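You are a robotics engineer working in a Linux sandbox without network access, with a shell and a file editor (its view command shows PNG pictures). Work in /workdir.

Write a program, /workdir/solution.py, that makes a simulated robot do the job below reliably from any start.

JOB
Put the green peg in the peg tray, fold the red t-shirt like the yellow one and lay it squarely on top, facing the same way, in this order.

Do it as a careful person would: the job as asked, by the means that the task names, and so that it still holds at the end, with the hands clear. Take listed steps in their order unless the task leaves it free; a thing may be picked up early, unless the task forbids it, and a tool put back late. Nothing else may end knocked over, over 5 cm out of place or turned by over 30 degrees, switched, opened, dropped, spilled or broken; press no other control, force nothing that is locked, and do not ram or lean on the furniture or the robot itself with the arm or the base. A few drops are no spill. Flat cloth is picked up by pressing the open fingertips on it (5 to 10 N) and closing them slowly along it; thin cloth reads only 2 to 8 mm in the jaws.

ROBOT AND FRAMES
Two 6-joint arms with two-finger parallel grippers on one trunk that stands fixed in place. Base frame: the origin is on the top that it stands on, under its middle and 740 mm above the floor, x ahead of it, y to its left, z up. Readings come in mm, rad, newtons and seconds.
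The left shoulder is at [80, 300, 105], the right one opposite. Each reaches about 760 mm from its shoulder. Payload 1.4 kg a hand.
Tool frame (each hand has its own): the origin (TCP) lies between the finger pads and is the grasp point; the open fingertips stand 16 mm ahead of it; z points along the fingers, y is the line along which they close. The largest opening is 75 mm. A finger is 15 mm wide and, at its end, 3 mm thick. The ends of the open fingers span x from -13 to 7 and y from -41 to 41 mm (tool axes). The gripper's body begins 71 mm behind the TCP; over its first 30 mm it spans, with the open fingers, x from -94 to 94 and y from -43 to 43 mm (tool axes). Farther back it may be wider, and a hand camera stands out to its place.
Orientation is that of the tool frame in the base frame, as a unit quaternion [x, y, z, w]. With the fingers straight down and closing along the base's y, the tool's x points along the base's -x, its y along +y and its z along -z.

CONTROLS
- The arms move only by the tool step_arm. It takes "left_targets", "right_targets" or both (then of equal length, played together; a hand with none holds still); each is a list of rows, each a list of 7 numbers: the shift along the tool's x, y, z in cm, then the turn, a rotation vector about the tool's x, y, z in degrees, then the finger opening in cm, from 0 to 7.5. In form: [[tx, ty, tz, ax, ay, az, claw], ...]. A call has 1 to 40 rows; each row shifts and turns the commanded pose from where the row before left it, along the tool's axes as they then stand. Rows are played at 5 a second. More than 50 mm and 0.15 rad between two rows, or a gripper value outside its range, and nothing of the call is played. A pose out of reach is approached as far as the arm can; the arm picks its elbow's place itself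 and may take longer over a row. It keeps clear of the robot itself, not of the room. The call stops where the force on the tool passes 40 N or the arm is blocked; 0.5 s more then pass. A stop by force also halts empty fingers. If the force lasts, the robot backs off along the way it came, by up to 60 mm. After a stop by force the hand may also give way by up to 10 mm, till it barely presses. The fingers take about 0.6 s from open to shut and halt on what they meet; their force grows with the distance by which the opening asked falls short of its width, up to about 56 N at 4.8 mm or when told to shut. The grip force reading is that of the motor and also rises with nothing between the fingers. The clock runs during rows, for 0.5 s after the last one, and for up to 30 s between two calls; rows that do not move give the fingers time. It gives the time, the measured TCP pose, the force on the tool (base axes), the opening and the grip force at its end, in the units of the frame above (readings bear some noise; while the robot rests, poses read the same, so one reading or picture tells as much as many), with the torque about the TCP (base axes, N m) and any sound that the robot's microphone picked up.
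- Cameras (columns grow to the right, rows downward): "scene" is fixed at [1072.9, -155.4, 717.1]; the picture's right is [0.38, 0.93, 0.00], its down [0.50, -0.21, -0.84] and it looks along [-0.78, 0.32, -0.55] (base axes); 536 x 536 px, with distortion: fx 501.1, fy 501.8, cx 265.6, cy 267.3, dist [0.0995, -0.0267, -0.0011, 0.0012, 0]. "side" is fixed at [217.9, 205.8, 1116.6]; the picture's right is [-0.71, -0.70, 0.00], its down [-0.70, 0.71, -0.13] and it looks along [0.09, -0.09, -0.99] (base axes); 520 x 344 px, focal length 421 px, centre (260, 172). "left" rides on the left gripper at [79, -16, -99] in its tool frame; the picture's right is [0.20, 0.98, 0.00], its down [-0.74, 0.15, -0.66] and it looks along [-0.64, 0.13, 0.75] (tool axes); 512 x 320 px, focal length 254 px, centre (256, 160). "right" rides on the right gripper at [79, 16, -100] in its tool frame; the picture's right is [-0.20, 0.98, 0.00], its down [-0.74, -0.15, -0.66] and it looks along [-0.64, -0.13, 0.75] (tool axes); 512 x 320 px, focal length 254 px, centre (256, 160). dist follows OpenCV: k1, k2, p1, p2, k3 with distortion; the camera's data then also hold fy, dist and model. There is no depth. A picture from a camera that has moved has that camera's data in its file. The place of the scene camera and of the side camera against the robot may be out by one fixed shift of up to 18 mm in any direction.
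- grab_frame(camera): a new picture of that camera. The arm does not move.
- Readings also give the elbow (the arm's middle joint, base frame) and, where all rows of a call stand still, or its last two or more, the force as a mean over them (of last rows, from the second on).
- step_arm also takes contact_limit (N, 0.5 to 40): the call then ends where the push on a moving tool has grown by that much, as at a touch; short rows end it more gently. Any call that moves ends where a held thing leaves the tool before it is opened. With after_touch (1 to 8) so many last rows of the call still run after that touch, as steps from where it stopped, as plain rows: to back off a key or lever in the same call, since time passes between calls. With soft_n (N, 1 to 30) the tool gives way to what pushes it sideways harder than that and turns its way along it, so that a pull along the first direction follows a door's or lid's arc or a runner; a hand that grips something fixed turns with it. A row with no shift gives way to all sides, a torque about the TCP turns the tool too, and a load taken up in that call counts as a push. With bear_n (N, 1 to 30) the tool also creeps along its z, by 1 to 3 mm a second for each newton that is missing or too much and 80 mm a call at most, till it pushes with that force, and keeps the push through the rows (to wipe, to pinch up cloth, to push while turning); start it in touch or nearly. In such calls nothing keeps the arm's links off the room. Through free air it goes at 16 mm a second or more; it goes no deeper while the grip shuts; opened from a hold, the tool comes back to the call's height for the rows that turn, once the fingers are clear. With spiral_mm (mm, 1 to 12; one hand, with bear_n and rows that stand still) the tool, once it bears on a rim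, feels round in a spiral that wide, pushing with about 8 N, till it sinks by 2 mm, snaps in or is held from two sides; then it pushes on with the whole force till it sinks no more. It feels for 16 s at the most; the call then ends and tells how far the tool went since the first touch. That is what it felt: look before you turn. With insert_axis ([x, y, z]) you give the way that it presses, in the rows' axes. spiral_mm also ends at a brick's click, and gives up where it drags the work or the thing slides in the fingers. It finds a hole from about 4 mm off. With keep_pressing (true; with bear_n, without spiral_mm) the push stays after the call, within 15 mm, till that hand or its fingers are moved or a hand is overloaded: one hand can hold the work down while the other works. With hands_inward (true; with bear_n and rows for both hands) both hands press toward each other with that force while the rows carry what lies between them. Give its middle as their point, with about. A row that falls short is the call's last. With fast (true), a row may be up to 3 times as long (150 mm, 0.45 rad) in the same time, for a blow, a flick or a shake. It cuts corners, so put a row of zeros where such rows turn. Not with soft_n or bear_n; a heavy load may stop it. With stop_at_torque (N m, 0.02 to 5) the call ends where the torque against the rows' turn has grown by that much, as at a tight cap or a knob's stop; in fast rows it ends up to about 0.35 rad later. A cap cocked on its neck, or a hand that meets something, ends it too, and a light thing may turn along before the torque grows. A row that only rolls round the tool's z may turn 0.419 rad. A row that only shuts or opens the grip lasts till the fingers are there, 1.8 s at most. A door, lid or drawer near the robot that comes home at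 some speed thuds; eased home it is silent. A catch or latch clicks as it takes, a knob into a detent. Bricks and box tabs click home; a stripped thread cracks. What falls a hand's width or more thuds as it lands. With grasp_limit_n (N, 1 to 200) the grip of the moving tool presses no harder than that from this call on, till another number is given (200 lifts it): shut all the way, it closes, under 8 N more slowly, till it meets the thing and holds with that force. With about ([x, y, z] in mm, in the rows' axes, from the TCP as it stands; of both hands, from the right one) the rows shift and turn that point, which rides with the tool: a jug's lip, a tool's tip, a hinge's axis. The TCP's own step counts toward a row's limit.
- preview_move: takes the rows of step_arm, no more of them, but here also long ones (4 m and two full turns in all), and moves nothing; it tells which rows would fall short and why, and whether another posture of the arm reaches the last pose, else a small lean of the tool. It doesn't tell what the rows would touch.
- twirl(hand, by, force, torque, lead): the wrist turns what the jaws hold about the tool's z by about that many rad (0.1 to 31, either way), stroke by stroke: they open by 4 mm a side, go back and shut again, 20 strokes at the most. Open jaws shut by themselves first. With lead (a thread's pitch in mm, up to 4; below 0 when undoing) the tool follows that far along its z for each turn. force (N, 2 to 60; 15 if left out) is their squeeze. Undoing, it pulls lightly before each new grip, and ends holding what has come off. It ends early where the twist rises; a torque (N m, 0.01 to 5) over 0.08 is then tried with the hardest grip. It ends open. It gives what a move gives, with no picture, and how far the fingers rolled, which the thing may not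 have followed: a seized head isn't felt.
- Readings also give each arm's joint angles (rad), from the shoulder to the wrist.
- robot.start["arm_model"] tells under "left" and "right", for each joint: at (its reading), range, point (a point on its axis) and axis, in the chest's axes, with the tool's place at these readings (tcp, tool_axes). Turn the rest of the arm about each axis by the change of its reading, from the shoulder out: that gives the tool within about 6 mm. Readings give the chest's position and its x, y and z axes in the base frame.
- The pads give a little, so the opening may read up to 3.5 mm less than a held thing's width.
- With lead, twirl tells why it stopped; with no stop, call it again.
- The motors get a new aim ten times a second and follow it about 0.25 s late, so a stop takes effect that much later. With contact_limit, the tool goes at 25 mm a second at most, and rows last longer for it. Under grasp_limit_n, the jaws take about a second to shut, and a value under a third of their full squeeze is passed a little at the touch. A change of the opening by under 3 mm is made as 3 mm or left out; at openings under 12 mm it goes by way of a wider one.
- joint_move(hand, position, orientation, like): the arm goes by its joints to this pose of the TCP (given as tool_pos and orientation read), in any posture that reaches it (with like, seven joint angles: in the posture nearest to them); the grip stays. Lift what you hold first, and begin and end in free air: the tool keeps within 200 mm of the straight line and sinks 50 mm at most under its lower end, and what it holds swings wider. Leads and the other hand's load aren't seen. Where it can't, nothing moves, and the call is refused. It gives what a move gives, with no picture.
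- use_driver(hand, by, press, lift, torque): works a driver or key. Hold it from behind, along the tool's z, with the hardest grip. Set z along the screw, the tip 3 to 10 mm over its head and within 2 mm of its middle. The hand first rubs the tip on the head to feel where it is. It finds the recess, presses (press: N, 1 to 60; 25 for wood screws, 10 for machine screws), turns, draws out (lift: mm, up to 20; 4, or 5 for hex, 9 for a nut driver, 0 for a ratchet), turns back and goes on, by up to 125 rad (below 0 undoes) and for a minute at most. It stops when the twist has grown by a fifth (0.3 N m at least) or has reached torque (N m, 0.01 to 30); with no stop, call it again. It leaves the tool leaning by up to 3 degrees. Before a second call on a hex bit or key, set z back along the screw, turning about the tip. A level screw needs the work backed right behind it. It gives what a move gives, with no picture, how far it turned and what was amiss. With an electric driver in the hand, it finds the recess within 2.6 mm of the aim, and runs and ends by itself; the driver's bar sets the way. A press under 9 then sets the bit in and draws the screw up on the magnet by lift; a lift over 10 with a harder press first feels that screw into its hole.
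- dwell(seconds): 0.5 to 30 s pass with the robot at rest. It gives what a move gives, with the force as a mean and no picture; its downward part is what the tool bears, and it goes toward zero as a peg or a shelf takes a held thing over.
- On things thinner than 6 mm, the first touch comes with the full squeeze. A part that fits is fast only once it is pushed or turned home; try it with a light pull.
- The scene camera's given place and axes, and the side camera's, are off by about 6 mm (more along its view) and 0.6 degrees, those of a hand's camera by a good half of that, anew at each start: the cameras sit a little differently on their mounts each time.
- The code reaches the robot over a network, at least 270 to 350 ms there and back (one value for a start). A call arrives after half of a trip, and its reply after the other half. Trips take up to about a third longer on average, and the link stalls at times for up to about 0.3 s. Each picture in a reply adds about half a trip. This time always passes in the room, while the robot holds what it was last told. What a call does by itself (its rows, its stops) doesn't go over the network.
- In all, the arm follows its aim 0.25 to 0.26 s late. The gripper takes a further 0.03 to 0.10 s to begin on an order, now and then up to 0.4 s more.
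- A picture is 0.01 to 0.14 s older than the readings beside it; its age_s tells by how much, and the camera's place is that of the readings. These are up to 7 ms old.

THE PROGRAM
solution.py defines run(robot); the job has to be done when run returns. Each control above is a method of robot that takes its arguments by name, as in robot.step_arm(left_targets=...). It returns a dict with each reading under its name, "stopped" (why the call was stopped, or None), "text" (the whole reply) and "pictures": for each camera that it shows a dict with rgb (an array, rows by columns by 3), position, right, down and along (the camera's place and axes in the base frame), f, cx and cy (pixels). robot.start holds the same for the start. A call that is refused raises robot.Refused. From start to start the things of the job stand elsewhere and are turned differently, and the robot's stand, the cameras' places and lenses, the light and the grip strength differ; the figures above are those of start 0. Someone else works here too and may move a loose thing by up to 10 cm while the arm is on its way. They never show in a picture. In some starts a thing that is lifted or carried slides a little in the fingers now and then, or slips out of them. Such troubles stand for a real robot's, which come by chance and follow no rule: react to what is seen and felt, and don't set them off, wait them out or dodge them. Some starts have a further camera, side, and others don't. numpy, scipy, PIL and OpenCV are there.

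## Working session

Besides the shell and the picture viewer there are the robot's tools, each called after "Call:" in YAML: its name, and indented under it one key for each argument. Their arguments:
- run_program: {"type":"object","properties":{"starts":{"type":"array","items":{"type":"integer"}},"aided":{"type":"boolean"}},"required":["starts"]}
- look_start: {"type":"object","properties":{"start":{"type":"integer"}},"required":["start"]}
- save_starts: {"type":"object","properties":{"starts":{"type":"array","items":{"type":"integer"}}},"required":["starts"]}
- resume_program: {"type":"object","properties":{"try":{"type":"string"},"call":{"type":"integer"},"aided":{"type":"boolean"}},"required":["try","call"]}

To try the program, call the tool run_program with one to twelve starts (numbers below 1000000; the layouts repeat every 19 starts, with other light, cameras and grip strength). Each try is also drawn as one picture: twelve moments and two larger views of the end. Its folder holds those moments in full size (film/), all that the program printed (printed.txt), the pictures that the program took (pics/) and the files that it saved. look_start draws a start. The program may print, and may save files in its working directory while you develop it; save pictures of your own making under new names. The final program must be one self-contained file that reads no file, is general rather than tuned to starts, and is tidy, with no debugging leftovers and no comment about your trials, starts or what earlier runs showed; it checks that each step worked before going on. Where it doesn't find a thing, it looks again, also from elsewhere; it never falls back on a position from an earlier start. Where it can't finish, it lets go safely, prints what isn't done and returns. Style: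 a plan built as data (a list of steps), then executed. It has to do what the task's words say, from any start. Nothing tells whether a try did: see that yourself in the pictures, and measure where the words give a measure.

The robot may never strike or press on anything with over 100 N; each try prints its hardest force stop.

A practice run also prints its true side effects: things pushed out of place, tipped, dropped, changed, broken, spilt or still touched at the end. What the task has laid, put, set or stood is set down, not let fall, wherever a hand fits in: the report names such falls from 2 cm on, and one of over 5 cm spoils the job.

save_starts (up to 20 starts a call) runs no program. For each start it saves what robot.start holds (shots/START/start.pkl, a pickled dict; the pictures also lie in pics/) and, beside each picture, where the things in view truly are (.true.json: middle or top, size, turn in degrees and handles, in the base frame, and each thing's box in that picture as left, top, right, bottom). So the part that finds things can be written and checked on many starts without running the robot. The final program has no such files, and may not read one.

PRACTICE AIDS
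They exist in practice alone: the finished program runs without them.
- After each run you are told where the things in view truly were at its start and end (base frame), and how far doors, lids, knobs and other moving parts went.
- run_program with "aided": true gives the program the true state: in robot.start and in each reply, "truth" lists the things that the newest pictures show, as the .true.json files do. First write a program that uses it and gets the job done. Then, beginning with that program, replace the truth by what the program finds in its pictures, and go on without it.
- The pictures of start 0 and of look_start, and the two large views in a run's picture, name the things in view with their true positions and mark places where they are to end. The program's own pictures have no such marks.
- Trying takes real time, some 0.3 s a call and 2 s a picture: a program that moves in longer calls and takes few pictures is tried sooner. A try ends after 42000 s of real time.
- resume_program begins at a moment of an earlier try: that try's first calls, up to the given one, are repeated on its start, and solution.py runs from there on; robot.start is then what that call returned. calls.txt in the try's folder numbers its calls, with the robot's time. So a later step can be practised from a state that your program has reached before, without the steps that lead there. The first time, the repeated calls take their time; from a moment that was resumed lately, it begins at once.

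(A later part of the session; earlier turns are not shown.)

```bash
cd /workdir; cat runs/026_start271/log.txt | cut -c1-200; cat src/dbg.py dev/r21.py
```

```text
VARIANT 5 {'length': 219, 'line': 87, 'apex': 137, 'high': 164, 'skew': 8, 'end': 65, 'taut': 8, 'inset': 18, 'drift': 25, 'half': 2.9, 'lay': (3.2, 4.3), 'stretch': 12} ['side', 'scene']
[5.7s real 10] put_peg rows 24  
     left at [ 325.  -408.3  104.4] err [-3.4  2.   4.3] jerr [-0.2 -1.   0.3  0.5 -1.1 -1.1] tilt 43 open 74.9 F [-5.4  7.5 -1.4]
     right at [  42.3 -531.3  116.6] err [-1.7 -7.5 -5.4] jerr [-0.2  0.8  0.2 -1.2 -1.4 -0.7] tilt 6 open 74.9 F [7.1 0.  2.1]
   wrist left [-3.2  1.7  4.3]
   wrist right [-2.9 -0.4  2.2]
[13.4s real 26] put_peg rows 29  
     left at [476.1 302.1 233.7] err [-1.3 -4.3  0.7] jerr [-0.3 -0.8  0.3  0.3 -0.8  0.9] tilt 46 open 74.9 F [1.5 0.9 2.3]
     right at [-132.3 -538.1  249.7] err [ 3.1 -1.   4. ] jerr [-0.  -0.3 -0.1 -0.6  1.1 -0.6] tilt 46 open 74.9 F [2.7 0.  4.3]
   truth [[216, -93, 1], [165, -136, 1], [133, -164, 5], [274, -35, 1]] neck [99, -132, 1] open 0.24 top 73.0
   blind side -1.075
   blind scene -1.019
   truth [[216, -93, 1], [165, -136, 1], [133, -164, 5], [274, -35, 1]] neck [99, -132, 1] open 0.24 top 73.0
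   box ('brown', 'blue', 'green') Box(centre=array([518.,  80.,  30.]), angle=np.float64(0.5495694564955609), size=(149.54034423828125, 86.72781372070312))
   pile [ 594. -156.   39.] 98 true [([601, -164, 31], 97.0), ([594, -164, 10], 95.0)]
   done? put_peg False
== put_peg call 7
   box ['green'] Box(centre=array([  54., -190.,   12.]), angle=np.float64(-0.9212192458334351), size=(100.48660278320312, 21.199127197265625))
[21.1s real 42] put_peg rows 23  
     left at [  42.4 -183.5   65.3] err [-3.2 -4.6 -0.7] jerr [ 0.  -0.3  0.6 -1.8 -0.4  0.2] tilt 2 open 72.0 F [-0.6  0.   1.7]
   again ['green'] (array([ 14., -10.,   0.]), 2)
[23.6s real 48] put_peg rows 5  
     left at [  70.6 -204.3   33.9] err [ 2.6 -4.3 -0.1] jerr [-0.1 -0.1 -0.1 -0.6  1.4  0.5] tilt 2 open 51.8 F [-0.6 -0.2  1.1]
[24.9s real 50] put_peg rows 2  
     left at [  65.8 -199.8   24.4] err [-2.2  0.2  0.4] jerr [-0.  -0.2  0.4 -0.5 -0.6  0.2] tilt 1 open 51.8 F [-0.6 -0.6  2.3]
   again ['green'] (array([2., 0., 0.]), 0)
[29.4s real 63] put_peg rows 4  
     left at [  71.7 -204.1    1.5] err [ 3.7 -4.1 -2.5] jerr [ 0.  -0.   0.4 -1.   1.6 -0.1] tilt 2 open 15.4 F [-1.3 -0.1  2.9]
[34.0s real 77] put_peg rows 18  
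     left at [537.5   8.6 104.8] err [ 1.5 -2.2 -0.2] jerr [-0.1  0.2 -0.2 -0.3 -0.3 -0.1] tilt 0 open 15.4 F [ 0.8 -1.5  2.2]
   again ('brown', 'blue') (array([ 14., -15.,   0.]), -2)
[36.1s real 84] put_peg rows 3  
     left at [552.   55.4  67.8] err [ 1.2  4.2 -2.2] jerr [ 0.2  0.2  0.1 -0.1  1.2 -0.3] tilt 1 open 15.4 F [ 0.5 -0.5  1.8]
[37.5s real 90] put_peg rows 3  
     left at [550.8  47.9  47.4] err [-0.  -3.3 -0.6] jerr [-0.1  0.2 -0.  -0.3 -0.9  0.6] tilt 1 open 15.4 F [0.4 0.1 3. ]
[38.8s real 93] put_peg rows 2  
     left at [552.7  55.   36.8] err [ 1.9  3.8 -1.2] jerr [ 0.2 -0.1  0.3 -0.5  0.9  0.2] tilt 1 open 15.4 F [ 0.7 -0.1  1.8]
[41.5s real 101] put_peg rows 8  
     left at [549.5  46.8  59.8] err [-1.3 -4.3 -0.2] jerr [-0.2 -0.1  0.3 -0.3 -1.1 -0.1] tilt 1 open 27.2 F [-1.2  1.4 -2.9]
[44.0s real 106] put_peg rows 8  
     left at [467.6 310.  238.3] err [-9.9  3.6  5.3] jerr [-0.1 -1.3 -0.4  1.1  3.  -1.3] tilt 46 open 27.2 F [ 0.9 -0.4  3.1]
     right at [-139.  -535.   242.7] err [-3.6  2.  -2.9] jerr [-0.1 -0.1  0.3  0.5 -1.1  0.8] tilt 45 open 74.9 F [-2.9  0.2 -4.1]
   truth [[216, -93, 1], [165, -136, 1], [133, -164, 5], [274, -35, 1]] neck [99, -132, 1] open 0.24 top 73.0
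   box ('brown', 'blue', 'green') Box(centre=array([540.,  64.,  30.]), angle=np.float64(0.5277718491579124), size=(149.2266845703125, 86.311767578125))
   pile [ 612. -170.   39.] 98 true [([601, -164, 31], 97.0), ([594, -164, 10], 95.0)]
   done? put_peg True
   pile [ 612. -170.   39.] 98 true [([601, -164, 31], 97.0), ([594, -164, 10], 95.0)]
   done? make_room True
   done? open_heap False
== open_heap call 21
[51.8s real 141] open_heap rows 27  
     right at [ 117.6 -162.6   44.8] err [2.1 7.1 1.8] jerr [ 0.3 -0.3  0.1 -0.7  1.6  0.8] tilt 2 open 54.1 F [ 1.6 -0.3  2.2]
     left at [291.4 -28.4  42.8] err [ 2.2  1.2 -0.2] jerr [-0.2  0.2  0.   0.2  0.8  0.4] tilt 2 open 53.8 F [0.  1.  2.2]
   miss right [ 115.6 -169.7    1. ] -> [-3.9  3.9  0. ]
   miss left [289.2 -29.6   1. ] -> [5.9 1.9 0. ]
   pinch {'right': (array([ 115.6, -169.7,    1. ]), 39), 'left': (array([289.2, -29.6,   1. ]), -51)} misses {'left': array([5.9, 1.9, 0. ]), 'right': array([-3.9,  3.9,  0. ])}
[54.2s real 227] open_heap rows 2  
     right at [ 113.9 -168.    31.1] err [ 2.3 -2.2  0.1] jerr [ 0.  -0.4  0.3 -0.7 -0.8  0. ] tilt 1 open 54.1 F [ 1.  -0.6  2.8]
     left at [290.9 -27.9  29.9] err [-4.1 -0.1 -1.1] jerr [-0.4  0.3 -0.1  0.  -0.8 -0.2] tilt 3 open 53.8 F [-1.3 -0.7  2.1]
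[55.5s real 263] open_heap rows 2  
     right at [ 112.4 -161.8   24. ] err [0.8 4.  3. ] jerr [ 0.2 -0.4 -0.2  0.   0.9  0.3] tilt 2 open 54.1 F [ 1.4 -0.5  2.3]
     left at [297.5 -27.1  20.6] err [ 2.5  0.6 -0.4] jerr [-0.2  0.1  0.1 -0.1  1.   0.1] tilt 1 open 53.8 F [-0.7 -1.1  2.4]
[58.6s real 379] open_heap rows 8  
     right at [ 123.1 -166.3    3.9] err [14.8  3.6 16. ] jerr [-0.1 -2.1 -1.6 -0.4  0.5 -0.8] tilt 3 open 3.5 F [-0.9 -0.2 13. ]
     left at [294.3 -34.9  -1.9] err [  2.1 -10.8   7.3] jerr [ 0.  -0.8 -1.3 -0.2  0.3  0.4] tilt 4 open 4.2 F [-1.8 -1.1 11.9]
   pinched [3.5, 4.2] deeper [0, 0]
[66.1s real 807] open_heap rows 27  
     right at [100.3 -67.6  11.8] err [11.1  5.3  1.8] jerr [-0.1  0.1 -0.5 -2.   0.2  0.7] tilt 4 open 3.2 F [ 0.4 -3.5 -0.1]
     left at [354.3 -24.8  10. ] err [-8.1 -3.3  0. ] jerr [-0.3 -0.8  0.3 -0.1 -2.4  0.6] tilt 2 open 3.8 F [ 2.2 -3.   0.3]
[68.3s real 861] open_heap rows 6  
     right at [ 99.9 -78.9 120. ] err [ 6.  -4.1  0.3] jerr [-0.5 -0.1 -0.1 -0.8 -1.2 -0.7] tilt 2 open 50.6 F [-0.1  0.5 -1.6]
     left at [367.1 -23.1 123.6] err [ 4.6 -1.6  3.6] jerr [ 0.1 -1.1  0.3 -1.   1.1 -0. ] tilt 4 open 49.9 F [-0.3  1.4 -2.4]
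[74.2s real 872] open_heap rows 25  
     left at [475.4 304.  232.8] err [-2.1 -2.4 -0.2] jerr [ 0.5 -0.9  0.6 -0.  -1.3  1.3] tilt 46 open 49.9 F [ 0.6 -0.6 -2. ]
     right at [-132.1 -534.9  248.3] err [3.3 2.2 2.7] jerr [ 0.  -0.5 -0.2  0.3  1.   0.5] tilt 46 open 50.6 F [ 1.2 -0.2  3.6]
   truth [[450, -253, 11], [244, -375, -76], [105, -268, 18], [323, -9, 3]] neck [94, -46, 2] open 0.67 top 35.0
   done? open_heap True
   done? spread False
== spread call 31
   STANCE spread right [ 426.6 -247.     3. ] tilt 33 off 1 slant -0.1
[80.0s real 885] spread rows 20  
     right at [ 420.3 -243.5   44.6] err [-2.3 -0.3 -0.4] jerr [ 0.3 -0.2  0.2  0.5 -1.  -0.7] tilt 35 open 47.4 F [-6.8 -6.  -1.8]
     left at [345.7 -10.5  43.6] err [ 3.4  5.1 -0.4] jerr [ 0.1  0.4 -0.1  0.7  1.3  1.2] tilt 2 open 47.0 F [0.3 1.2 1.7]
   miss right [ 426.6 -247.     3. ] -> [-0.1  0.7  0. ]
   miss left [336.4 -17.5   2. ] -> [ 6.  -1.9  0. ]
   pinch {'right': (array([ 426.6, -247. ,    3. ]), 112), 'left': (array([336.4, -17.5,   2. ]), 22)} misses {'left': array([ 6. , -1.9,  0. ]), 'right': array([-0.1,  0.7,  0. ])}
[82.3s real 902] spread rows 2  
     right at [ 427.7 -244.9   42. ] err [1.1 1.5 9. ] jerr [-0.1 -0.8 -0.1  0.   0.9  0.3] tilt 36 open 47.4 F [-6.3 -6.7 -1.8]
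     left at [341.3 -22.   31.9] err [-1.1 -2.6 -0.1] jerr [-0.  -0.1 -0.  -0.4 -0.6  0.1] tilt 1 open 47.0 F [1.1 1.8 2.1]
[85.6s real 992] spread rows 12  
     right at [ 426.2 -239.6   10. ] err [ 30.8 -12.6  43.9] jerr [-0.8 -2.7 -2.  -3.6 -1.4 -0.3] tilt 35 open 3.2 F [6.9 3.2 9. ]
     left at [343.  -18.6   0.3] err [0.9 0.5 8.5] jerr [-0.3 -1.  -1.2  2.1  0.8 -0.6] tilt 1 open 7.4 F [ 1.3 -0.7 11.8]
   pinched [3.2, 7.4] deeper [0, 0]
[95.1s real 1393] spread rows 34  
     right at [115.8 -38.8  17.8] err [15.9  5.5  7.8] jerr [-0.4 -1.  -0.3 -2.9 -0.4 -0.5] tilt 3 open 2.9 F [-0.3 -3.2  1.1]
     left at [379.   -0.4  10.5] err [-13.4   1.    0.5] jerr [-0.3 -0.8 -0.   1.9 -3.2 -0.5] tilt 3 open 6.7 F [ 1.2 -3.4  1.3]
[97.4s real 1505] spread rows 7  
     right at [103.5 -41.6 120.6] err [2.  2.9 0.7] jerr [-0.3  0.1 -0.1 -0.7  1.1 -0.5] tilt 2 open 45.8 F [ 0.8  0.3 -0.8]
     left at [397.5  -1.7 123.8] err [ 5.2 -0.2  3.8] jerr [ 0.1 -1.   0.2 -0.9  1.3  0.2] tilt 5 open 45.8 F [ 0.2  2.2 -2.1]
[103.6s real 1540] spread rows 26  
     left at [477.1 304.1 234.5] err [-0.3 -2.3  1.5] jerr [ 0.6 -0.5  0.   0.1 -1.7  1.2] tilt 46 open 45.8 F [ 1.9 -0.6 -2.6]
     right at [-142.4 -537.1  248.7] err [-6.9 -0.   3.1] jerr [ 0.  -0.6  0.  -0.2 -2.3  0.4] tilt 46 open 45.8 F [2.4 1.6 3.1]
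   truth [[88, -69, 15], [22, -216, 14], [296, -356, -65], [368, 13, 18]] neck [431, -194, 11] open 0.83 top 34.0
   lie 425 -13 [ 445.3 -243.2    0. ]
   done? spread True
   done? fold_in_half False
== fold_in_half call 40
   lie 425 -13 [ 445.3 -243.2    0. ]
   hinge off/tilt [(5, 2), (26, 35), (20, 30), (12, 22), (2, 27)]
   hinge off/tilt [(5, 2), (26, 34), (20, 30), (12, 22), (2, 27)]
[110.1s real 1555] fold_in_half rows 24  
     left at [282.7 -19.8  45.2] err [3.4 2.6 0.2] jerr [-0.1 -0.   0.2  0.3  1.4 -0.7] tilt 3 open 42.9 F [1.2 0.9 2.5]
     right at [ 209.4 -277.8   44.7] err [-2.2 -0.4 -0.3] jerr [ 0.1 -0.2  0.4  0.  -0.2  0.5] tilt 0 open 42.9 F [1.5 1.5 1.6]
   miss left [273.4 -20.5   3. ] -> [ 4. -0.  0.]
   miss right [ 211.7 -278.2    3. ] -> [-4.   0.1  0. ]
   pinch {'left': (array([273.4, -20.5,   3. ]), -13), 'right': (array([ 211.7, -278.2,    3. ]), 167)} misses {'left': array([ 4., -0.,  0.]), 'right': array([-4. ,  0.1,  0. ])}
[112.6s real 1563] fold_in_half rows 2  
     left at [275.6 -22.1  32.9] err [-1.7 -1.6 -0.1] jerr [ 0.1 -0.3  0.1 -0.4 -0.7  0.1] tilt 1 open 42.9 F [1.1 1.4 2.6]
     right at [ 210.2 -274.5   33.4] err [2.5 3.7 0.4] jerr [-0.   0.1 -0.4 -0.   1.2 -0.4] tilt 2 open 42.9 F [3.5 3.2 0.6]
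[113.8s real 1566] fold_in_half rows 2  
     left at [278.7 -21.9  23.1] err [ 1.3 -1.4  0.1] jerr [-0.  -0.1 -0.  -0.3  0.4 -0. ] tilt 2 open 42.9 F [0.6 0.9 2.5]
     right at [ 208.1 -278.5   23.4] err [ 0.4 -0.3  0.4] jerr [ 0.1 -0.3  0.3 -0.4 -0.4  0.1] tilt 0 open 42.9 F [0.4 1.  2.5]
[116.8s real 1656] fold_in_half rows 8  
     left at [273.5 -21.   -0.9] err [-2.7  0.5  6.1] jerr [-0.  -0.8 -0.8  1.6 -0.7 -0.3] tilt 2 open 2.6 F [0.5 0.3 7.1]
     right at [ 208.1 -274.5    1.3] err [ 6.6  0.4 15.1] jerr [-0.1 -1.4 -1.5  1.1  0.2  0.6] tilt 2 open 3.8 F [-0.1  1.4 10.1]
[119.3s real 1725] fold_in_half rows 8  
     left at [278.3 -18.3  21.2] err [1.  2.2 0.2] jerr [-0.2 -0.4  0.4  0.1  0.5  0.3] tilt 2 open 41.6 F [-0.6  0.4 -2.7]
     right at [ 202.6 -279.8   16. ] err [-5.1 -1.7 -5. ] jerr [ 0.1  0.4  0.8  0.1 -0.6 -0.6] tilt 1 open 41.6 F [-0.3  0.8 -3.4]
[120.6s real 1743] fold_in_half rows 2  
     left at [274.7 -17.1  33.5] err [-2.7  3.4  0.5] jerr [ 0.1 -0.7  0.5  0.3 -0.9  0. ] tilt 2 open 41.6 F [ 0.2 -0.2 -3.2]
     right at [ 203.  -274.8   27. ] err [-4.7  3.3 -6. ] jerr [0.  0.9 0.1 0.7 1.  0.2] tilt 2 open 41.6 F [ 0.7 -0.6 -3.4]
[121.9s real 1746] fold_in_half rows 2  
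     left at [277.8 -19.2  23.6] err [0.4 1.3 0.6] jerr [ 0.1 -0.3  0.1  0.2  0.2 -0.3] tilt 2 open 41.6 F [-0.7 -0.6  1.7]
     right at [ 208.7 -278.5   23.2] err [ 1.  -0.3  0.2] jerr [ 0.1  0.2 -0.3  0.1 -0.3 -0.2] tilt 0 open 41.6 F [4.  4.4 0.8]
[125.1s real 1850] fold_in_half rows 9  
     left at [273.3 -22.4  -1.1] err [-2.9 -0.9  5.9] jerr [ 0.  -0.5 -1.1  1.6 -1.1  0.5] tilt 2 open 3.8 F [ 1.7 -3.3  9.9]
     right at [ 208.6 -273.7    1.2] err [ 7.1  1.2 15. ] jerr [ 0.1 -1.5 -1.4  0.9  0.1  0.4] tilt 2 open 3.8 F [ 0.5  1.5 11.7]
   pinched [3.8, 3.8] deeper [0, 0]
   hinge off/tilt [(1, 4), (4, 2), (25, 21), (25, 34), (22, 33)]
[128.5s real 1969] fold_in_half rows 12  
     left at [368.  -94.9 249.5] err [-0.2 -4.4 -2.5] jerr [-0.1  0.3  0.5 -1.1 -0.3  1.3] tilt 33 open 3.8 F [-2.4  0.8 -4.3]
     right at [ 356.8 -364.2  252.1] err [-3.3  3.2  0.1] jerr [-0.2 -0.2 -0.2  1.1  1.3  0.3] tilt 38 open 3.5 F [-4.  -1.4 -2.3]
   hinge off/tilt [(19, 30), (17, 27), (12, 22), (6, 21), (2, 27), (3, 18)]
[132.1s real 2039] fold_in_half rows 13  
     left at [106.9 -93.4  23. ] err [-1.2 -2.9  3. ] jerr [ 0.  -0.8  0.1 -0.5  0.2 -0.2] tilt 17 open 3.8 F [-0.9 -0.4  1.6]
     right at [ 101.4 -362.4   21.7] err [1.3 5.  1.7] jerr [ 0.1 -0.3 -0.3  0.8  1.3 -0. ] tilt 31 open 3.5 F [3.4 2.4 0.8]
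   hinge off/tilt [(4, 14)]
   hinge off/tilt [(5, 12)]
   hinge off/tilt [(4, 11), (9, 8)]
[134.2s real 2069] fold_in_half rows 6  
     left at [ 65.4 -92.6 135.2] err [-0.3  0.6  7.8] jerr [ 0.2 -1.1 -0.5  0.3 -0.7  1.3] tilt 8 open 29.8 F [ 0.5  1.1 -1.2]
     right at [  50.  -373.3  128.6] err [ 4.1 -5.7  6.4] jerr [-0.6 -1.2  0.5 -2.1 -0.3 -0.6] tilt 32 open 29.4 F [-0.8  1.7 -1.8]
[139.3s real 2090] fold_in_half rows 21  
     left at [475.6 304.9 239.6] err [-1.8 -1.4  6.6] jerr [ 0.7 -0.8 -0.7  0.4 -1.1  0.2] tilt 46 open 29.8 F [1.6 0.3 4.2]
     right at [-139.1 -537.7  239.7] err [-3.7 -0.6 -5.9] jerr [-0.2  0.2  0.9 -0.3 -0.6 -1. ] tilt 45 open 29.4 F [-1.3  2.4 -3.8]
   truth [[228, -62, 2], [255, -338, -39], [186, -354, -123], [206, -42, 7]] neck [293, -233, 2] open 0.46 top 36.0
   done? fold_in_half True
   pile [ 612. -170.   39.] 98 true [([601, -164, 31], 97.0), ([594, -164, 10], 95.0)]
   done? fetch_pile False
== fetch_pile call 55
   touch {'left': array([ 570. , -180.1,   42. ])}
[144.5s real 2100] fetch_pile rows 16  
     left at [ 569.  -179.8   91.6] err [-1.   0.3  4.6] jerr [-0.2 -0.8  0.4 -0.1  0.3  0.4] tilt 13 open 0.0 F [-10.   -0.1  -4.2]
[148.0s real 2108] fetch_pile rows 13  
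     left at [ 573.  -181.6   33.2] err [ 14.  -12.8  36.4] jerr [ 0.1 -3.7 -1.9 -1.   0.4 -0.1] tilt 8 open 0.0 F [ 5.9  0.4 17.3]
[151.8s real 2122] fetch_pile rows 15  
     left at [ 368.6 -185.8   17.8] err [16.3 -1.3  7.1] jerr [ 0.8 -0.8 -0.6 -0.3  3.   0.8] tilt 3 open 0.0 F [ 6.2 -0.9  4.2]
[153.7s real 2128] fetch_pile rows 5  
     left at [ 352.1 -190.2  137.7] err [ 0.3 -4.4  7.7] jerr [ 0.2 -1.  -0.4 -0.8 -0.7 -0.2] tilt 10 open 0.0 F [-0.5  1.2 -0.9]
   SLAB [('yellow', [418, -173, 21], 90.0), ('blue', [589, -165, 10], 94.0)]
[158.1s real 2138] fetch_pile rows 15  
     left at [473.5 304.8 239. ] err [-4.  -1.5  6.1] jerr [ 0.3 -1.1 -0.5  0.6 -0.2  0.4] tilt 46 open 0.0 F [1.  0.1 2.8]
     right at [-131.7 -534.5  245.7] err [3.7 2.5 0.1] jerr [ 0.2 -0.4  0.2  0.2  1.  -0.2] tilt 45 open 29.4 F [-0.7 -1.3 -2.5]
   truth [[228, -62, 2], [255, -338, -39], [186, -354, -123], [206, -42, 7]] neck [293, -233, 2] open 0.46 top 36.0
   pile [ 432. -180.   39.] 90 true [([418, -173, 21], 90.0), ([589, -165, 10], 94.0)]
   done? fetch_pile True
   done? lay_on_pile False
== lay_on_pile call 62
   collar [ 298.6 -226.7    8. ] -> (array([ 300.5, -234.8,    8. ]), 0.578670084476471)
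   STANCE lay_on_pile right [ 100.2 -304.1    4. ] tilt 32 off 0 slant 0.0
   hinge off/tilt [(1, 24), (3, 25), (7, 33), (4, 44), (1, 47), (3, 49), (3, 42), (1, 31), (2, 29), (1, 24), (4, 20), (5, 19), (6, 18), (6, 18), (6, 18), (6, 18)]
   touch {'right': array([ 474.2, -250.4,   42. ]), 'left': array([ 479.8, -109.6,   42. ])}
[165.4s real 2156] lay_on_pile rows 25  
     right at [ 475.4 -244.1  114.7] err [ 1.2  6.3 27.7] jerr [ 0.2 -2.3 -0.3 -0.1  1.3 -0.2] tilt 49 open 0.0 F [1.8 1.5 3.1]
     left at [ 479.8 -111.8   87.4] err [-0.  -2.3  0.4] jerr [ 0.3  0.1 -0.1 -0.3 -1.   0.3] tilt 19 open 0.0 F [0.5 1.5 2.6]
[169.6s real 2167] lay_on_pile rows 16  
     right at [ 469.5 -255.1   36.4] err [23.2 -3.7 42.9] jerr [-0.1 -2.3 -1.  -4.1 -0.4 -0.2] tilt 45 open 0.0 F [1.4 2.5 6.8]
     left at [ 478.2 -102.4   34.3] err [ 4.7 -1.7  4.3] jerr [ 0.2 -0.5 -0.3 -0.4  0.5 -0. ] tilt 16 open 0.0 F [1.  0.7 2.2]
[176.6s real 2192] lay_on_pile rows 25  
     left at [474.1 307.6 239.3] err [-3.4  1.3  6.3] jerr [ 0.4 -0.7 -0.7  0.5  0.2  0.8] tilt 46 open 0.0 F [1.3 0.5 3.3]
     right at [-137.8 -536.2  248.4] err [-2.4  0.8  2.8] jerr [ 0.1 -0.4 -0.2  0.1 -0.8 -0.4] tilt 46 open 0.0 F [ 1.9 -0.5  3.7]
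   there {'left': array([ 0. , 18. , -4.7]), 'right': array([ -2. , -16. ,  -2.6])}
[183.5s real 2207] lay_on_pile rows 30  
     right at [  93.4 -300.1   45. ] err [-2.8  4.  -1. ] jerr [-0.3  0.4 -0.4  1.3  1.5 -0.5] tilt 31 open 49.9 F [-0.1 -0.4  2.4]
     left at [ 252.6 -258.4   68.6] err [-3.4 -1.5  0.6] jerr [-0.1 -0.1  0.2 -0.6 -0.8 -0.7] tilt 22 open 49.9 F [-0.6  0.3  1.8]
   miss right [ 100.2 -304.1    4. ] -> [-1.5 19.9  0. ]
   miss left [ 233.2 -306.5    4. ] -> [4.4 7.2 0. ]
   collar [ 304.9 -227.5    8. ] -> (array([ 306.7, -237.6,    8. ]), 0.6794900894165039)
   pinch {'right': (array([ 100.2, -304.1,    4. ]), 89), 'left': (array([ 233.2, -306.5,    4. ]), -91)} misses {'left': array([ 4.2, -2.8,  0. ]), 'right': array([-1.6, 14.9,  0. ])}
[186.9s real 2218] lay_on_pile rows 6  
     right at [ 100.8 -291.6   35.1] err [ 2.3 -2.4  1.1] jerr [-0.2  0.2 -0.3 -0.3 -0.4  0.2] tilt 32 open 49.9 F [1.  0.  3.1]
     left at [ 237.1 -307.2   34.8] err [-0.2  2.1  0.8] jerr [ 0.1 -0.5  0.8 -0.1 -0.4  0.2] tilt 24 open 49.9 F [-7.   6.4 -1.7]
[188.2s real 2230] lay_on_pile rows 2  
     right at [  97.3 -286.6   22.9] err [-1.3  2.5 -1.1] jerr [-0.1 -0.2  0.3 -0.   0.8 -0. ] tilt 32 open 49.9 F [ 0.3 -1.1  3.2]
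     left at [ 239.1 -312.3   26.2] err [ 1.7 -3.   2.2] jerr [ 0.1 -0.1 -0.4 -0.2  0.3  0.4] tilt 22 open 49.9 F [-6.4  5.7 -1.8]
[191.1s real 2339] lay_on_pile rows 10  
     right at [ 106.2 -290.3    7.8] err [28.6 -3.8 23. ] jerr [ 0.3 -1.7 -2.  -3.1 -0.1 -0.5] tilt 33 open 5.1 F [-2.4 -1.9 14.3]
     left at [ 236.3 -313.3    4.8] err [ -4.  -11.2  23.2] jerr [-0.  -1.8 -2.   0.4 -1.3 -0. ] tilt 24 open 5.8 F [ 3.4 -2.4 12.5]
   pinched [5.1, 5.8] deeper [0, 0]
   hinge off/tilt [(2, 23), (2, 26), (6, 33)]
[193.9s real 2457] lay_on_pile rows 9  
     right at [ 135.5 -224.6  261. ] err [ 4.5 -0.3  0.6] jerr [ 0.   0.2 -0.  -0.9 -0.4  0.4] tilt 31 open 4.2 F [-2.  -2.2 -6.3]
     left at [ 271.5 -228.   264.4] err [-2.1  5.9  4. ] jerr [-0.5 -0.8 -0.2  1.   0.6 -0.3] tilt 33 open 5.1 F [ 1.9 -3.6  3.4]
   hinge off/tilt [(5, 44), (1, 46), (3, 48)]
[198.7s real 2706] lay_on_pile rows 15  
     right at [ 489.6 -276.7  371.3] err [-4.7 13.5  2. ] jerr [ 0.7 -0.2 -1.4  2.6  1.5  1.2] tilt 81 open 3.8 F [-1.6  1.8  1. ]
     left at [ 500.  -128.8  364.5] err [ -1.9 -13.5  -2.8] jerr [-0.6  0.8  0.  -1.3 -1.6  1.3] tilt 48 open 5.1 F [-3.1 -0.3 -7. ]
   hinge off/tilt [(3, 41), (0, 30), (2, 29), (1, 24), (5, 20)]
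[201.8s real 2818] lay_on_pile rows 11  
     right at [ 283.7 -242.6  206.1] err [ 1.3 14.  -5.2] jerr [ 0.9  0.9 -0.1  0.1  2.2  0. ] tilt 33 open 3.5 F [4.5 5.5 3.4]
     left at [300.5 -97.9 200.5] err [  2.4 -15.8  -0.8] jerr [-0.   1.3 -0.4 -2.8 -0.2  0.6] tilt 22 open 4.8 F [ 3.4 -1.5  1.3]
   hinge off/tilt [(5, 19), (6, 18), (6, 18), (6, 18), (6, 18)]
[205.1s real 2978] lay_on_pile rows 11  
     right at [ 489.2 -270.6   71.7] err [-2.1 19.5  8.4] jerr [ 0.8 -0.3 -1.1  1.6  3.   0.4] tilt 48 open 3.5 F [-3.1 -1.4  0.1]
     left at [ 502.8 -127.4   62.2] err [  3.9 -12.3   0.9] jerr [-0.3  0.8 -1.  -1.6 -1.2  0.7] tilt 20 open 4.8 F [-3.7 -2.9 -0.9]
   RELEASE {'left': [71.0, 35.0, 67.0], 'right': [59.0, -75.0, 74.0]} [4.8, 3.5]
   hinge off/tilt [(6, 18)]
   hinge off/tilt [(6, 18)]
   hinge off/tilt [(6, 18), (6, 18)]
[207.2s real 3048] lay_on_pile rows 6  
     right at [ 477.6 -366.   155.2] err [-3.1 -5.6 -1. ] jerr [-0.7 -0.5  1.  -0.2  0.5  0.1] tilt 54 open 31.7 F [3.5 1.9 0.6]
     left at [530.1 -51.4 180.8] err [ 2.6 -1.6 12.2] jerr [ 0.3 -1.  -1.3  0.1 -0.6  0.6] tilt 20 open 32.3 F [-0.5 -1.1 -1.8]
[212.5s real 3058] lay_on_pile rows 22  
     left at [474.2 306.9 239.1] err [-3.2  0.5  6.1] jerr [ 0.3 -0.6 -0.9  0.7  0.1  0.8] tilt 46 open 32.3 F [2.  1.4 3.1]
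     right at [-137.4 -535.5  248.9] err [-2.   1.6  3.3] jerr [-0.  -0.5 -0.2  0.3 -0.4 -0.6] tilt 46 open 31.7 F [ 1.1 -0.6  3.1]
   truth [[360, -103, 27], [450, -91, 38], [379, -123, 31], [390, -150, 35]] neck [440, -59, 36] open 0.32 top 70.0
   done? lay_on_pile True
   pile [ 432. -180.   39.] 90 true [([412, -173, 21], 88.0), ([589, -165, 10], 94.0)]
   done? return_pile False
== return_pile call 81
   touch {'left': array([ 296.1, -164.3,    0. ])}
[220.8s real 3077] return_pile rows 30  
     left at [ 296.7 -161.8   43.8] err [ 0.6  2.6 -1.2] jerr [-0.2  0.5 -0.2  0.8  0.4  0.4] tilt 13 open 70.7 F [0.  0.  1.6]
[223.2s real 3082] return_pile rows 8  
     left at [ 293.9 -165.    -2.4] err [ 2.6 -5.3  7. ] jerr [ 0.1 -0.7 -0.7  0.   0.8 -0.2] tilt 11 open 70.7 F [-1.5 -1.8  8.8]
[224.2s real 3084] return_pile rows 1  
     left at [ 293.3 -165.6   -2.1] err [-2.8 -1.3 -0.7] jerr [-0.2  0.  -0.  -0.3 -0.4 -0. ] tilt 12 open 70.7 F [-2.   1.4  4.5]
[225.8s real 3100] return_pile rows 3  
     left at [ 328.7 -168.1   -0.4] err [-3.  -4.9  1. ] jerr [-0.4  0.1 -0.5 -0.3 -0.3  0.1] tilt 12 open 70.7 F [ 2.4 -5.1 -0.5]
[227.2s real 3140] return_pile rows 3  
     left at [ 363.7 -167.2   -0.7] err [-3.8 -5.   1.7] jerr [-0.5 -0.1 -0.4 -0.4 -0.4 -0. ] tilt 12 open 70.7 F [ 2.8 -3.8  0.7]
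[228.8s real 3186] return_pile rows 3  
     left at [ 401.7 -166.    -0.8] err [-1.5 -5.   2.2] jerr [-0.3 -0.2 -0.4 -0.4 -0.3  0.2] tilt 12 open 71.0 F [-3.9  2.2 -0.3]
[230.3s real 3275] return_pile rows 3  
     left at [ 438.5 -164.9   -0.5] err [-0.3 -5.   3. ] jerr [-0.2 -0.2 -0.5 -0.3 -0.2  0.2] tilt 13 open 70.7 F [-5.8  1.9  0.1]
[231.8s real 3369] return_pile rows 3  
     left at [ 470.9 -166.6   -0.6] err [-3.5 -7.7  3.7] jerr [-0.5 -0.3 -0.7 -0.1 -1.1  0. ] tilt 12 open 71.0 F [-5.7  0.7  0.5]
[233.2s real 3444] return_pile rows 3  
     left at [ 504.9 -162.1   -1. ] err [-5.2 -4.4  4. ] jerr [-0.6 -0.4 -0.7  1.  -0.8  0.1] tilt 12 open 71.0 F [-9.1 -0.7  4.5]
[235.6s real 3538] return_pile rows 8  
     left at [ 481.3 -169.8  137.4] err [ 6.4 -6.1  7.4] jerr [ 0.2 -0.  -1.1 -1.   0.8 -0. ] tilt 13 open 70.7 F [ 0.1  1.3 -1.9]
   SLAB [('yellow', [590, -163, 31], 91.0), ('blue', [658, -165, 10], 91.0)]
[242.2s real 3553] return_pile rows 26  
     left at [477.1 305.  239.9] err [-0.4 -1.4  6.9] jerr [ 0.1 -0.6 -0.8  0.3 -0.7  1.1] tilt 46 open 70.7 F [0.6 0.7 3.9]
     right at [-130.4 -538.9  244.4] err [ 5.  -1.8 -1.3] jerr [ 0.1  0.3  0.2 -0.6  1.3 -0.1] tilt 45 open 31.7 F [-0.9  0.7 -2.2]
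   truth [[540, -95, 43], [631, -76, 44], [560, -115, 45], [573, -142, 45]] neck [620, -46, 42] open 0.33 top 67.0
   pile [ 590. -168.   64.] 94 true [([590, -163, 31], 91.0), ([658, -165, 10], 91.0)]
   done? return_pile True


# ======================= development only =======================
import builtins, time, traceback, pickle
np.set_printoptions(precision=1, suppress=True, linewidth=200)
def log(*a):
    with open('log.txt', 'a') as f: builtins.print(*a, file=f)
PEGS=[(252,-82),(206,-194),(263,-172),(315,-24),(235,-58),(181,-95),(191,-144),(225,153),(117,15),(317,-69),(196,-209),(171,18),(165,81),(273,-64),(156,-32),(247,-120),(233,-151),(59,-107),(191,6)]
DBG = dict(tag='', t0=time.time(), truth={}, n=0)
def layout(robot):
    if 'truth' not in robot.start: return 0
    p = [t for t in robot.start['truth'] if t['name'] == 'green peg'][0]['centre']
    return int(np.argmin([math.hypot(p[0] - a, p[1] - b) for a, b in PEGS]))
def wrap(cls, name, after=None, before=None):
    inner = getattr(cls, name)
    def outer(self, *a, **k):
        if before: before(self, *a, **k)
        r = None
        try:
            r = inner(self, *a, **k); return r
        finally:
            if after: after(self, r, *a, **k)
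    setattr(cls, name, outer)
def after_play(s, r, paths, **k):
    r = s.reading; DBG['n'] += 1
    extra = [l[:200] for l in r['text'].split('\n') if l and not l.startswith(('left_', 'right_', 'chest', 'clock', 'left joints', 'right joints'))]
    log(f"[{r['clock']:.1f}s real {time.time()-DBG['t0']:.0f}] {DBG['tag']} rows {len(next(iter(paths.values())))}", (r['stopped'] or '')[:150], extra or '')
def after_move(s, r, legs, **k):
    for h, q in legs[-1].postures[-1].items():
        p, R = s.pose(h); p1, R1 = pose_of(h, q)
        log('    ', h, 'at', p, 'err', p - p1, 'jerr', np.degrees(joints_for(h, p, R) - q), 'tilt', round(math.degrees(math.acos(min(1, -R[2, 2])))), 'open', s.opening(h), 'F', np.array(s.reading[h + '_wrist_force']))
wrap(Arms, 'play', after_play); wrap(Arms, 'move', after_move)
def tt(p): return (TO_TABLE @ p).round().astype(int).tolist()
def grab(self, camera):
    shift = self.offset * (camera == self.fixed[0])
    r = self.robot.grab_frame(camera=camera); DBG['n'] += 1
    for t in r.get('truth', []):
        if 'centre' in t: DBG['truth'][t['name']] = t
    t = DBG['truth'].get('red t-shirt')
    if t and camera == self.fixed[0]:
        log('   truth', [tt(p) for p in t['own_corners']], 'neck', tt(t['neck']), 'open', t['lies_open'], 'top', t['top_z'])
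    with open('snaps.txt', 'a') as f: builtins.print(repr((DBG['tag'], (camera,), DBG['truth'])), file=f)
    with open('states.pkl', 'ab') as f: pickle.dump((DBG['tag'], camera, DBG['n'], {k: v for k, v in self.arms.reading.items() if k != 'pictures'}, shift, self.whites, self.edge, self.arms.offsets), f)
    view = View(camera, r['pictures'][camera], self.arms, self.whites[camera], shift); self.whites[camera] = view.white
    return view
Bench.grab = grab
wrap(Bench, 'miss', lambda s, r, hand, view, point, *a: log('   miss', hand, point, '->', r))
wrap(Bench, 'find_box', lambda s, r, c, *a: log('   box', c, r))
wrap(Bench, 'find_again', lambda s, r, v, c, box, *a: log('   again', c, r and (r.centre - box.centre, round(math.degrees(r.angle - box.angle)))))
wrap(Bench, 'look', lambda s, r, *a: s.grab('side') if s.fixed[0] == 'scene' else s.grab('scene') if DBG['tag'] in DBG.get('scene', ()) else None)
wrap(Arms, 'true_up', lambda s, r, hand, twist: log('   wrist', hand, np.degrees(s.offsets[hand][3:])))
wrap(Bench, 'blindness', lambda s, r, c: log('   blind', c, round(r, 3)))
wrap(Bench, 'pinch', lambda s, r, *a: log('   pinched', [s.arms.opening(h) for h in s.pinches], 'deeper', [round(length(d)) for d in s.deeper.values()]), lambda s, *a: log('   pinch', {h: (p.point, round(math.degrees(bearing(p.closing)))) for h, p in s.pinches.items()}, 'misses', s.misses))
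wrap(Job, 'find_pile', lambda s, r: s.pile and log('   pile', s.pile.centre, round(math.degrees(s.pile.angle)), 'true', [(tt(DBG['truth'][n]['centre']), DBG['truth'][n]['yaw'] + 45) for n in ('folded yellow t-shirt', 'folded blue t-shirt') if n in DBG['truth']]))
wrap(View, 'collar', lambda s, r, near, *a: log('   collar', near, '->', r))
wrap(Job, 'lie', lambda s, r: r and log('   lie', round(r.length), round(math.degrees(bearing(r.up))), r.neck))
wrap(Job, 'misses_at_pile', lambda s, r, *a: log('   there', r))
def before_release(s, *a):
    if DBG['tag'] == 'lay_on_pile':
        F = turned(s.pile.angle - math.pi / 2)
        log('   RELEASE', {h: ((s.arms.pose(h)[0] - s.misses[h] - s.pile.centre * FLAT) @ F).round().tolist() for h in HANDS}, [s.arms.opening(h) for h in HANDS])
wrap(Bench, 'release', None, before_release)
def logged(step):
    def guard(f, what):
        def inner(job):
            DBG['tag'] = step.act.__name__
            if what == 'act': log('==', DBG['tag'], 'call', DBG['n'])
            try: r = f(job)
            except Setback as e: log('   SETBACK', what, e); raise
            except Exception: log('   SETBACK', traceback.format_exc()); raise
            if what == 'done': log('   done?', DBG['tag'], r)
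            return r
        return inner
    return guard(step.act, 'act'), guard(step.done, 'done')
_new = {step.act: logged(step) for step in PLAN}
PLAN = [Step(s.words, *_new[s.act], s.needs and _new[s.needs][0]) for s in PLAN]
DBG['tag'] = 'put_peg'
def after_through(s, r, posture, stations, idle=None):
    if idle is not None: return
    for q, st in zip(r[0], stations):
        for h in q:
            e = length(pose_of(h, q[h])[0] - st[h].tip)
            if e > 2: log('   SHORT', DBG['tag'], h, st[h].tip, round(e))
    ws = [(q['left'], st['left'].wishes[3]) for q, st in zip(r[0], stations) if 'left' in st and len(st['left'].wishes) > 3]
    if ws: log('   hinge off/tilt', [(round(math.degrees(math.acos(min(1, pose_of('left', q)[1] @ w[0] @ w[1])))), round(math.degrees(math.acos(-pose_of('left', q)[1][2, 2])))) for q, w in ws])
def after_stance(s, r, pinches, *a, **k):
    for h, q in r[0].items():
        R = pose_of(h, q)[1]; tilt = math.degrees(math.acos(min(1, -R[2, 2]))); off = math.degrees(math.acos(min(1, R[:, 1] @ r[1][h].closing))); slant = math.degrees(math.asin(R[2, 1]))
        if tilt > 30 or off > 10 or abs(slant) > 2: log('   STANCE', DBG['tag'], h, pinches[h].point, 'tilt', round(tilt), 'off', round(off), 'slant', round(slant, 1))
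wrap(Arms, 'through', after_through); wrap(Bench, 'stance', after_stance)
def run(robot):
    n = layout(robot); job = Job(robot)
    DBG['scene']=('lay_on_pile','return_pile')
    def slabs(s, r, *a):
        T = {t['name']: t for t in robot.grab_frame(camera='side')['truth'] if 'centre' in t}
        with open('snaps.txt', 'a') as f: builtins.print(repr(('slab', ('side',), {})), file=f)
        with open('states.pkl', 'ab') as f: pickle.dump(('slab', 'side', DBG['n'], {k: v for k, v in s.arms.reading.items() if k != 'pictures'}, s.offset, s.whites, s.edge), f)
        DBG['n'] += 1; DBG['truth'].update(T)
        log('   SLAB', [(n[7:-8], tt(T[n]['centre']), T[n]['yaw'] + 45) for n in ('folded yellow t-shirt', 'folded blue t-shirt') if n in T])
    if 'truth' in robot.start and hasattr(robot, 'twirl'):
        wrap(Job, 'draw_pile', slabs); wrap(Job, 'push_pile', slabs)
        wrap(Bench, 'touch', None, lambda s, posture, *a: log('   touch', {h: pose_of(h, q)[0] for h, q in posture.items()}))
    log('VARIANT',n,VAR,job.fixed); execute(job)
```

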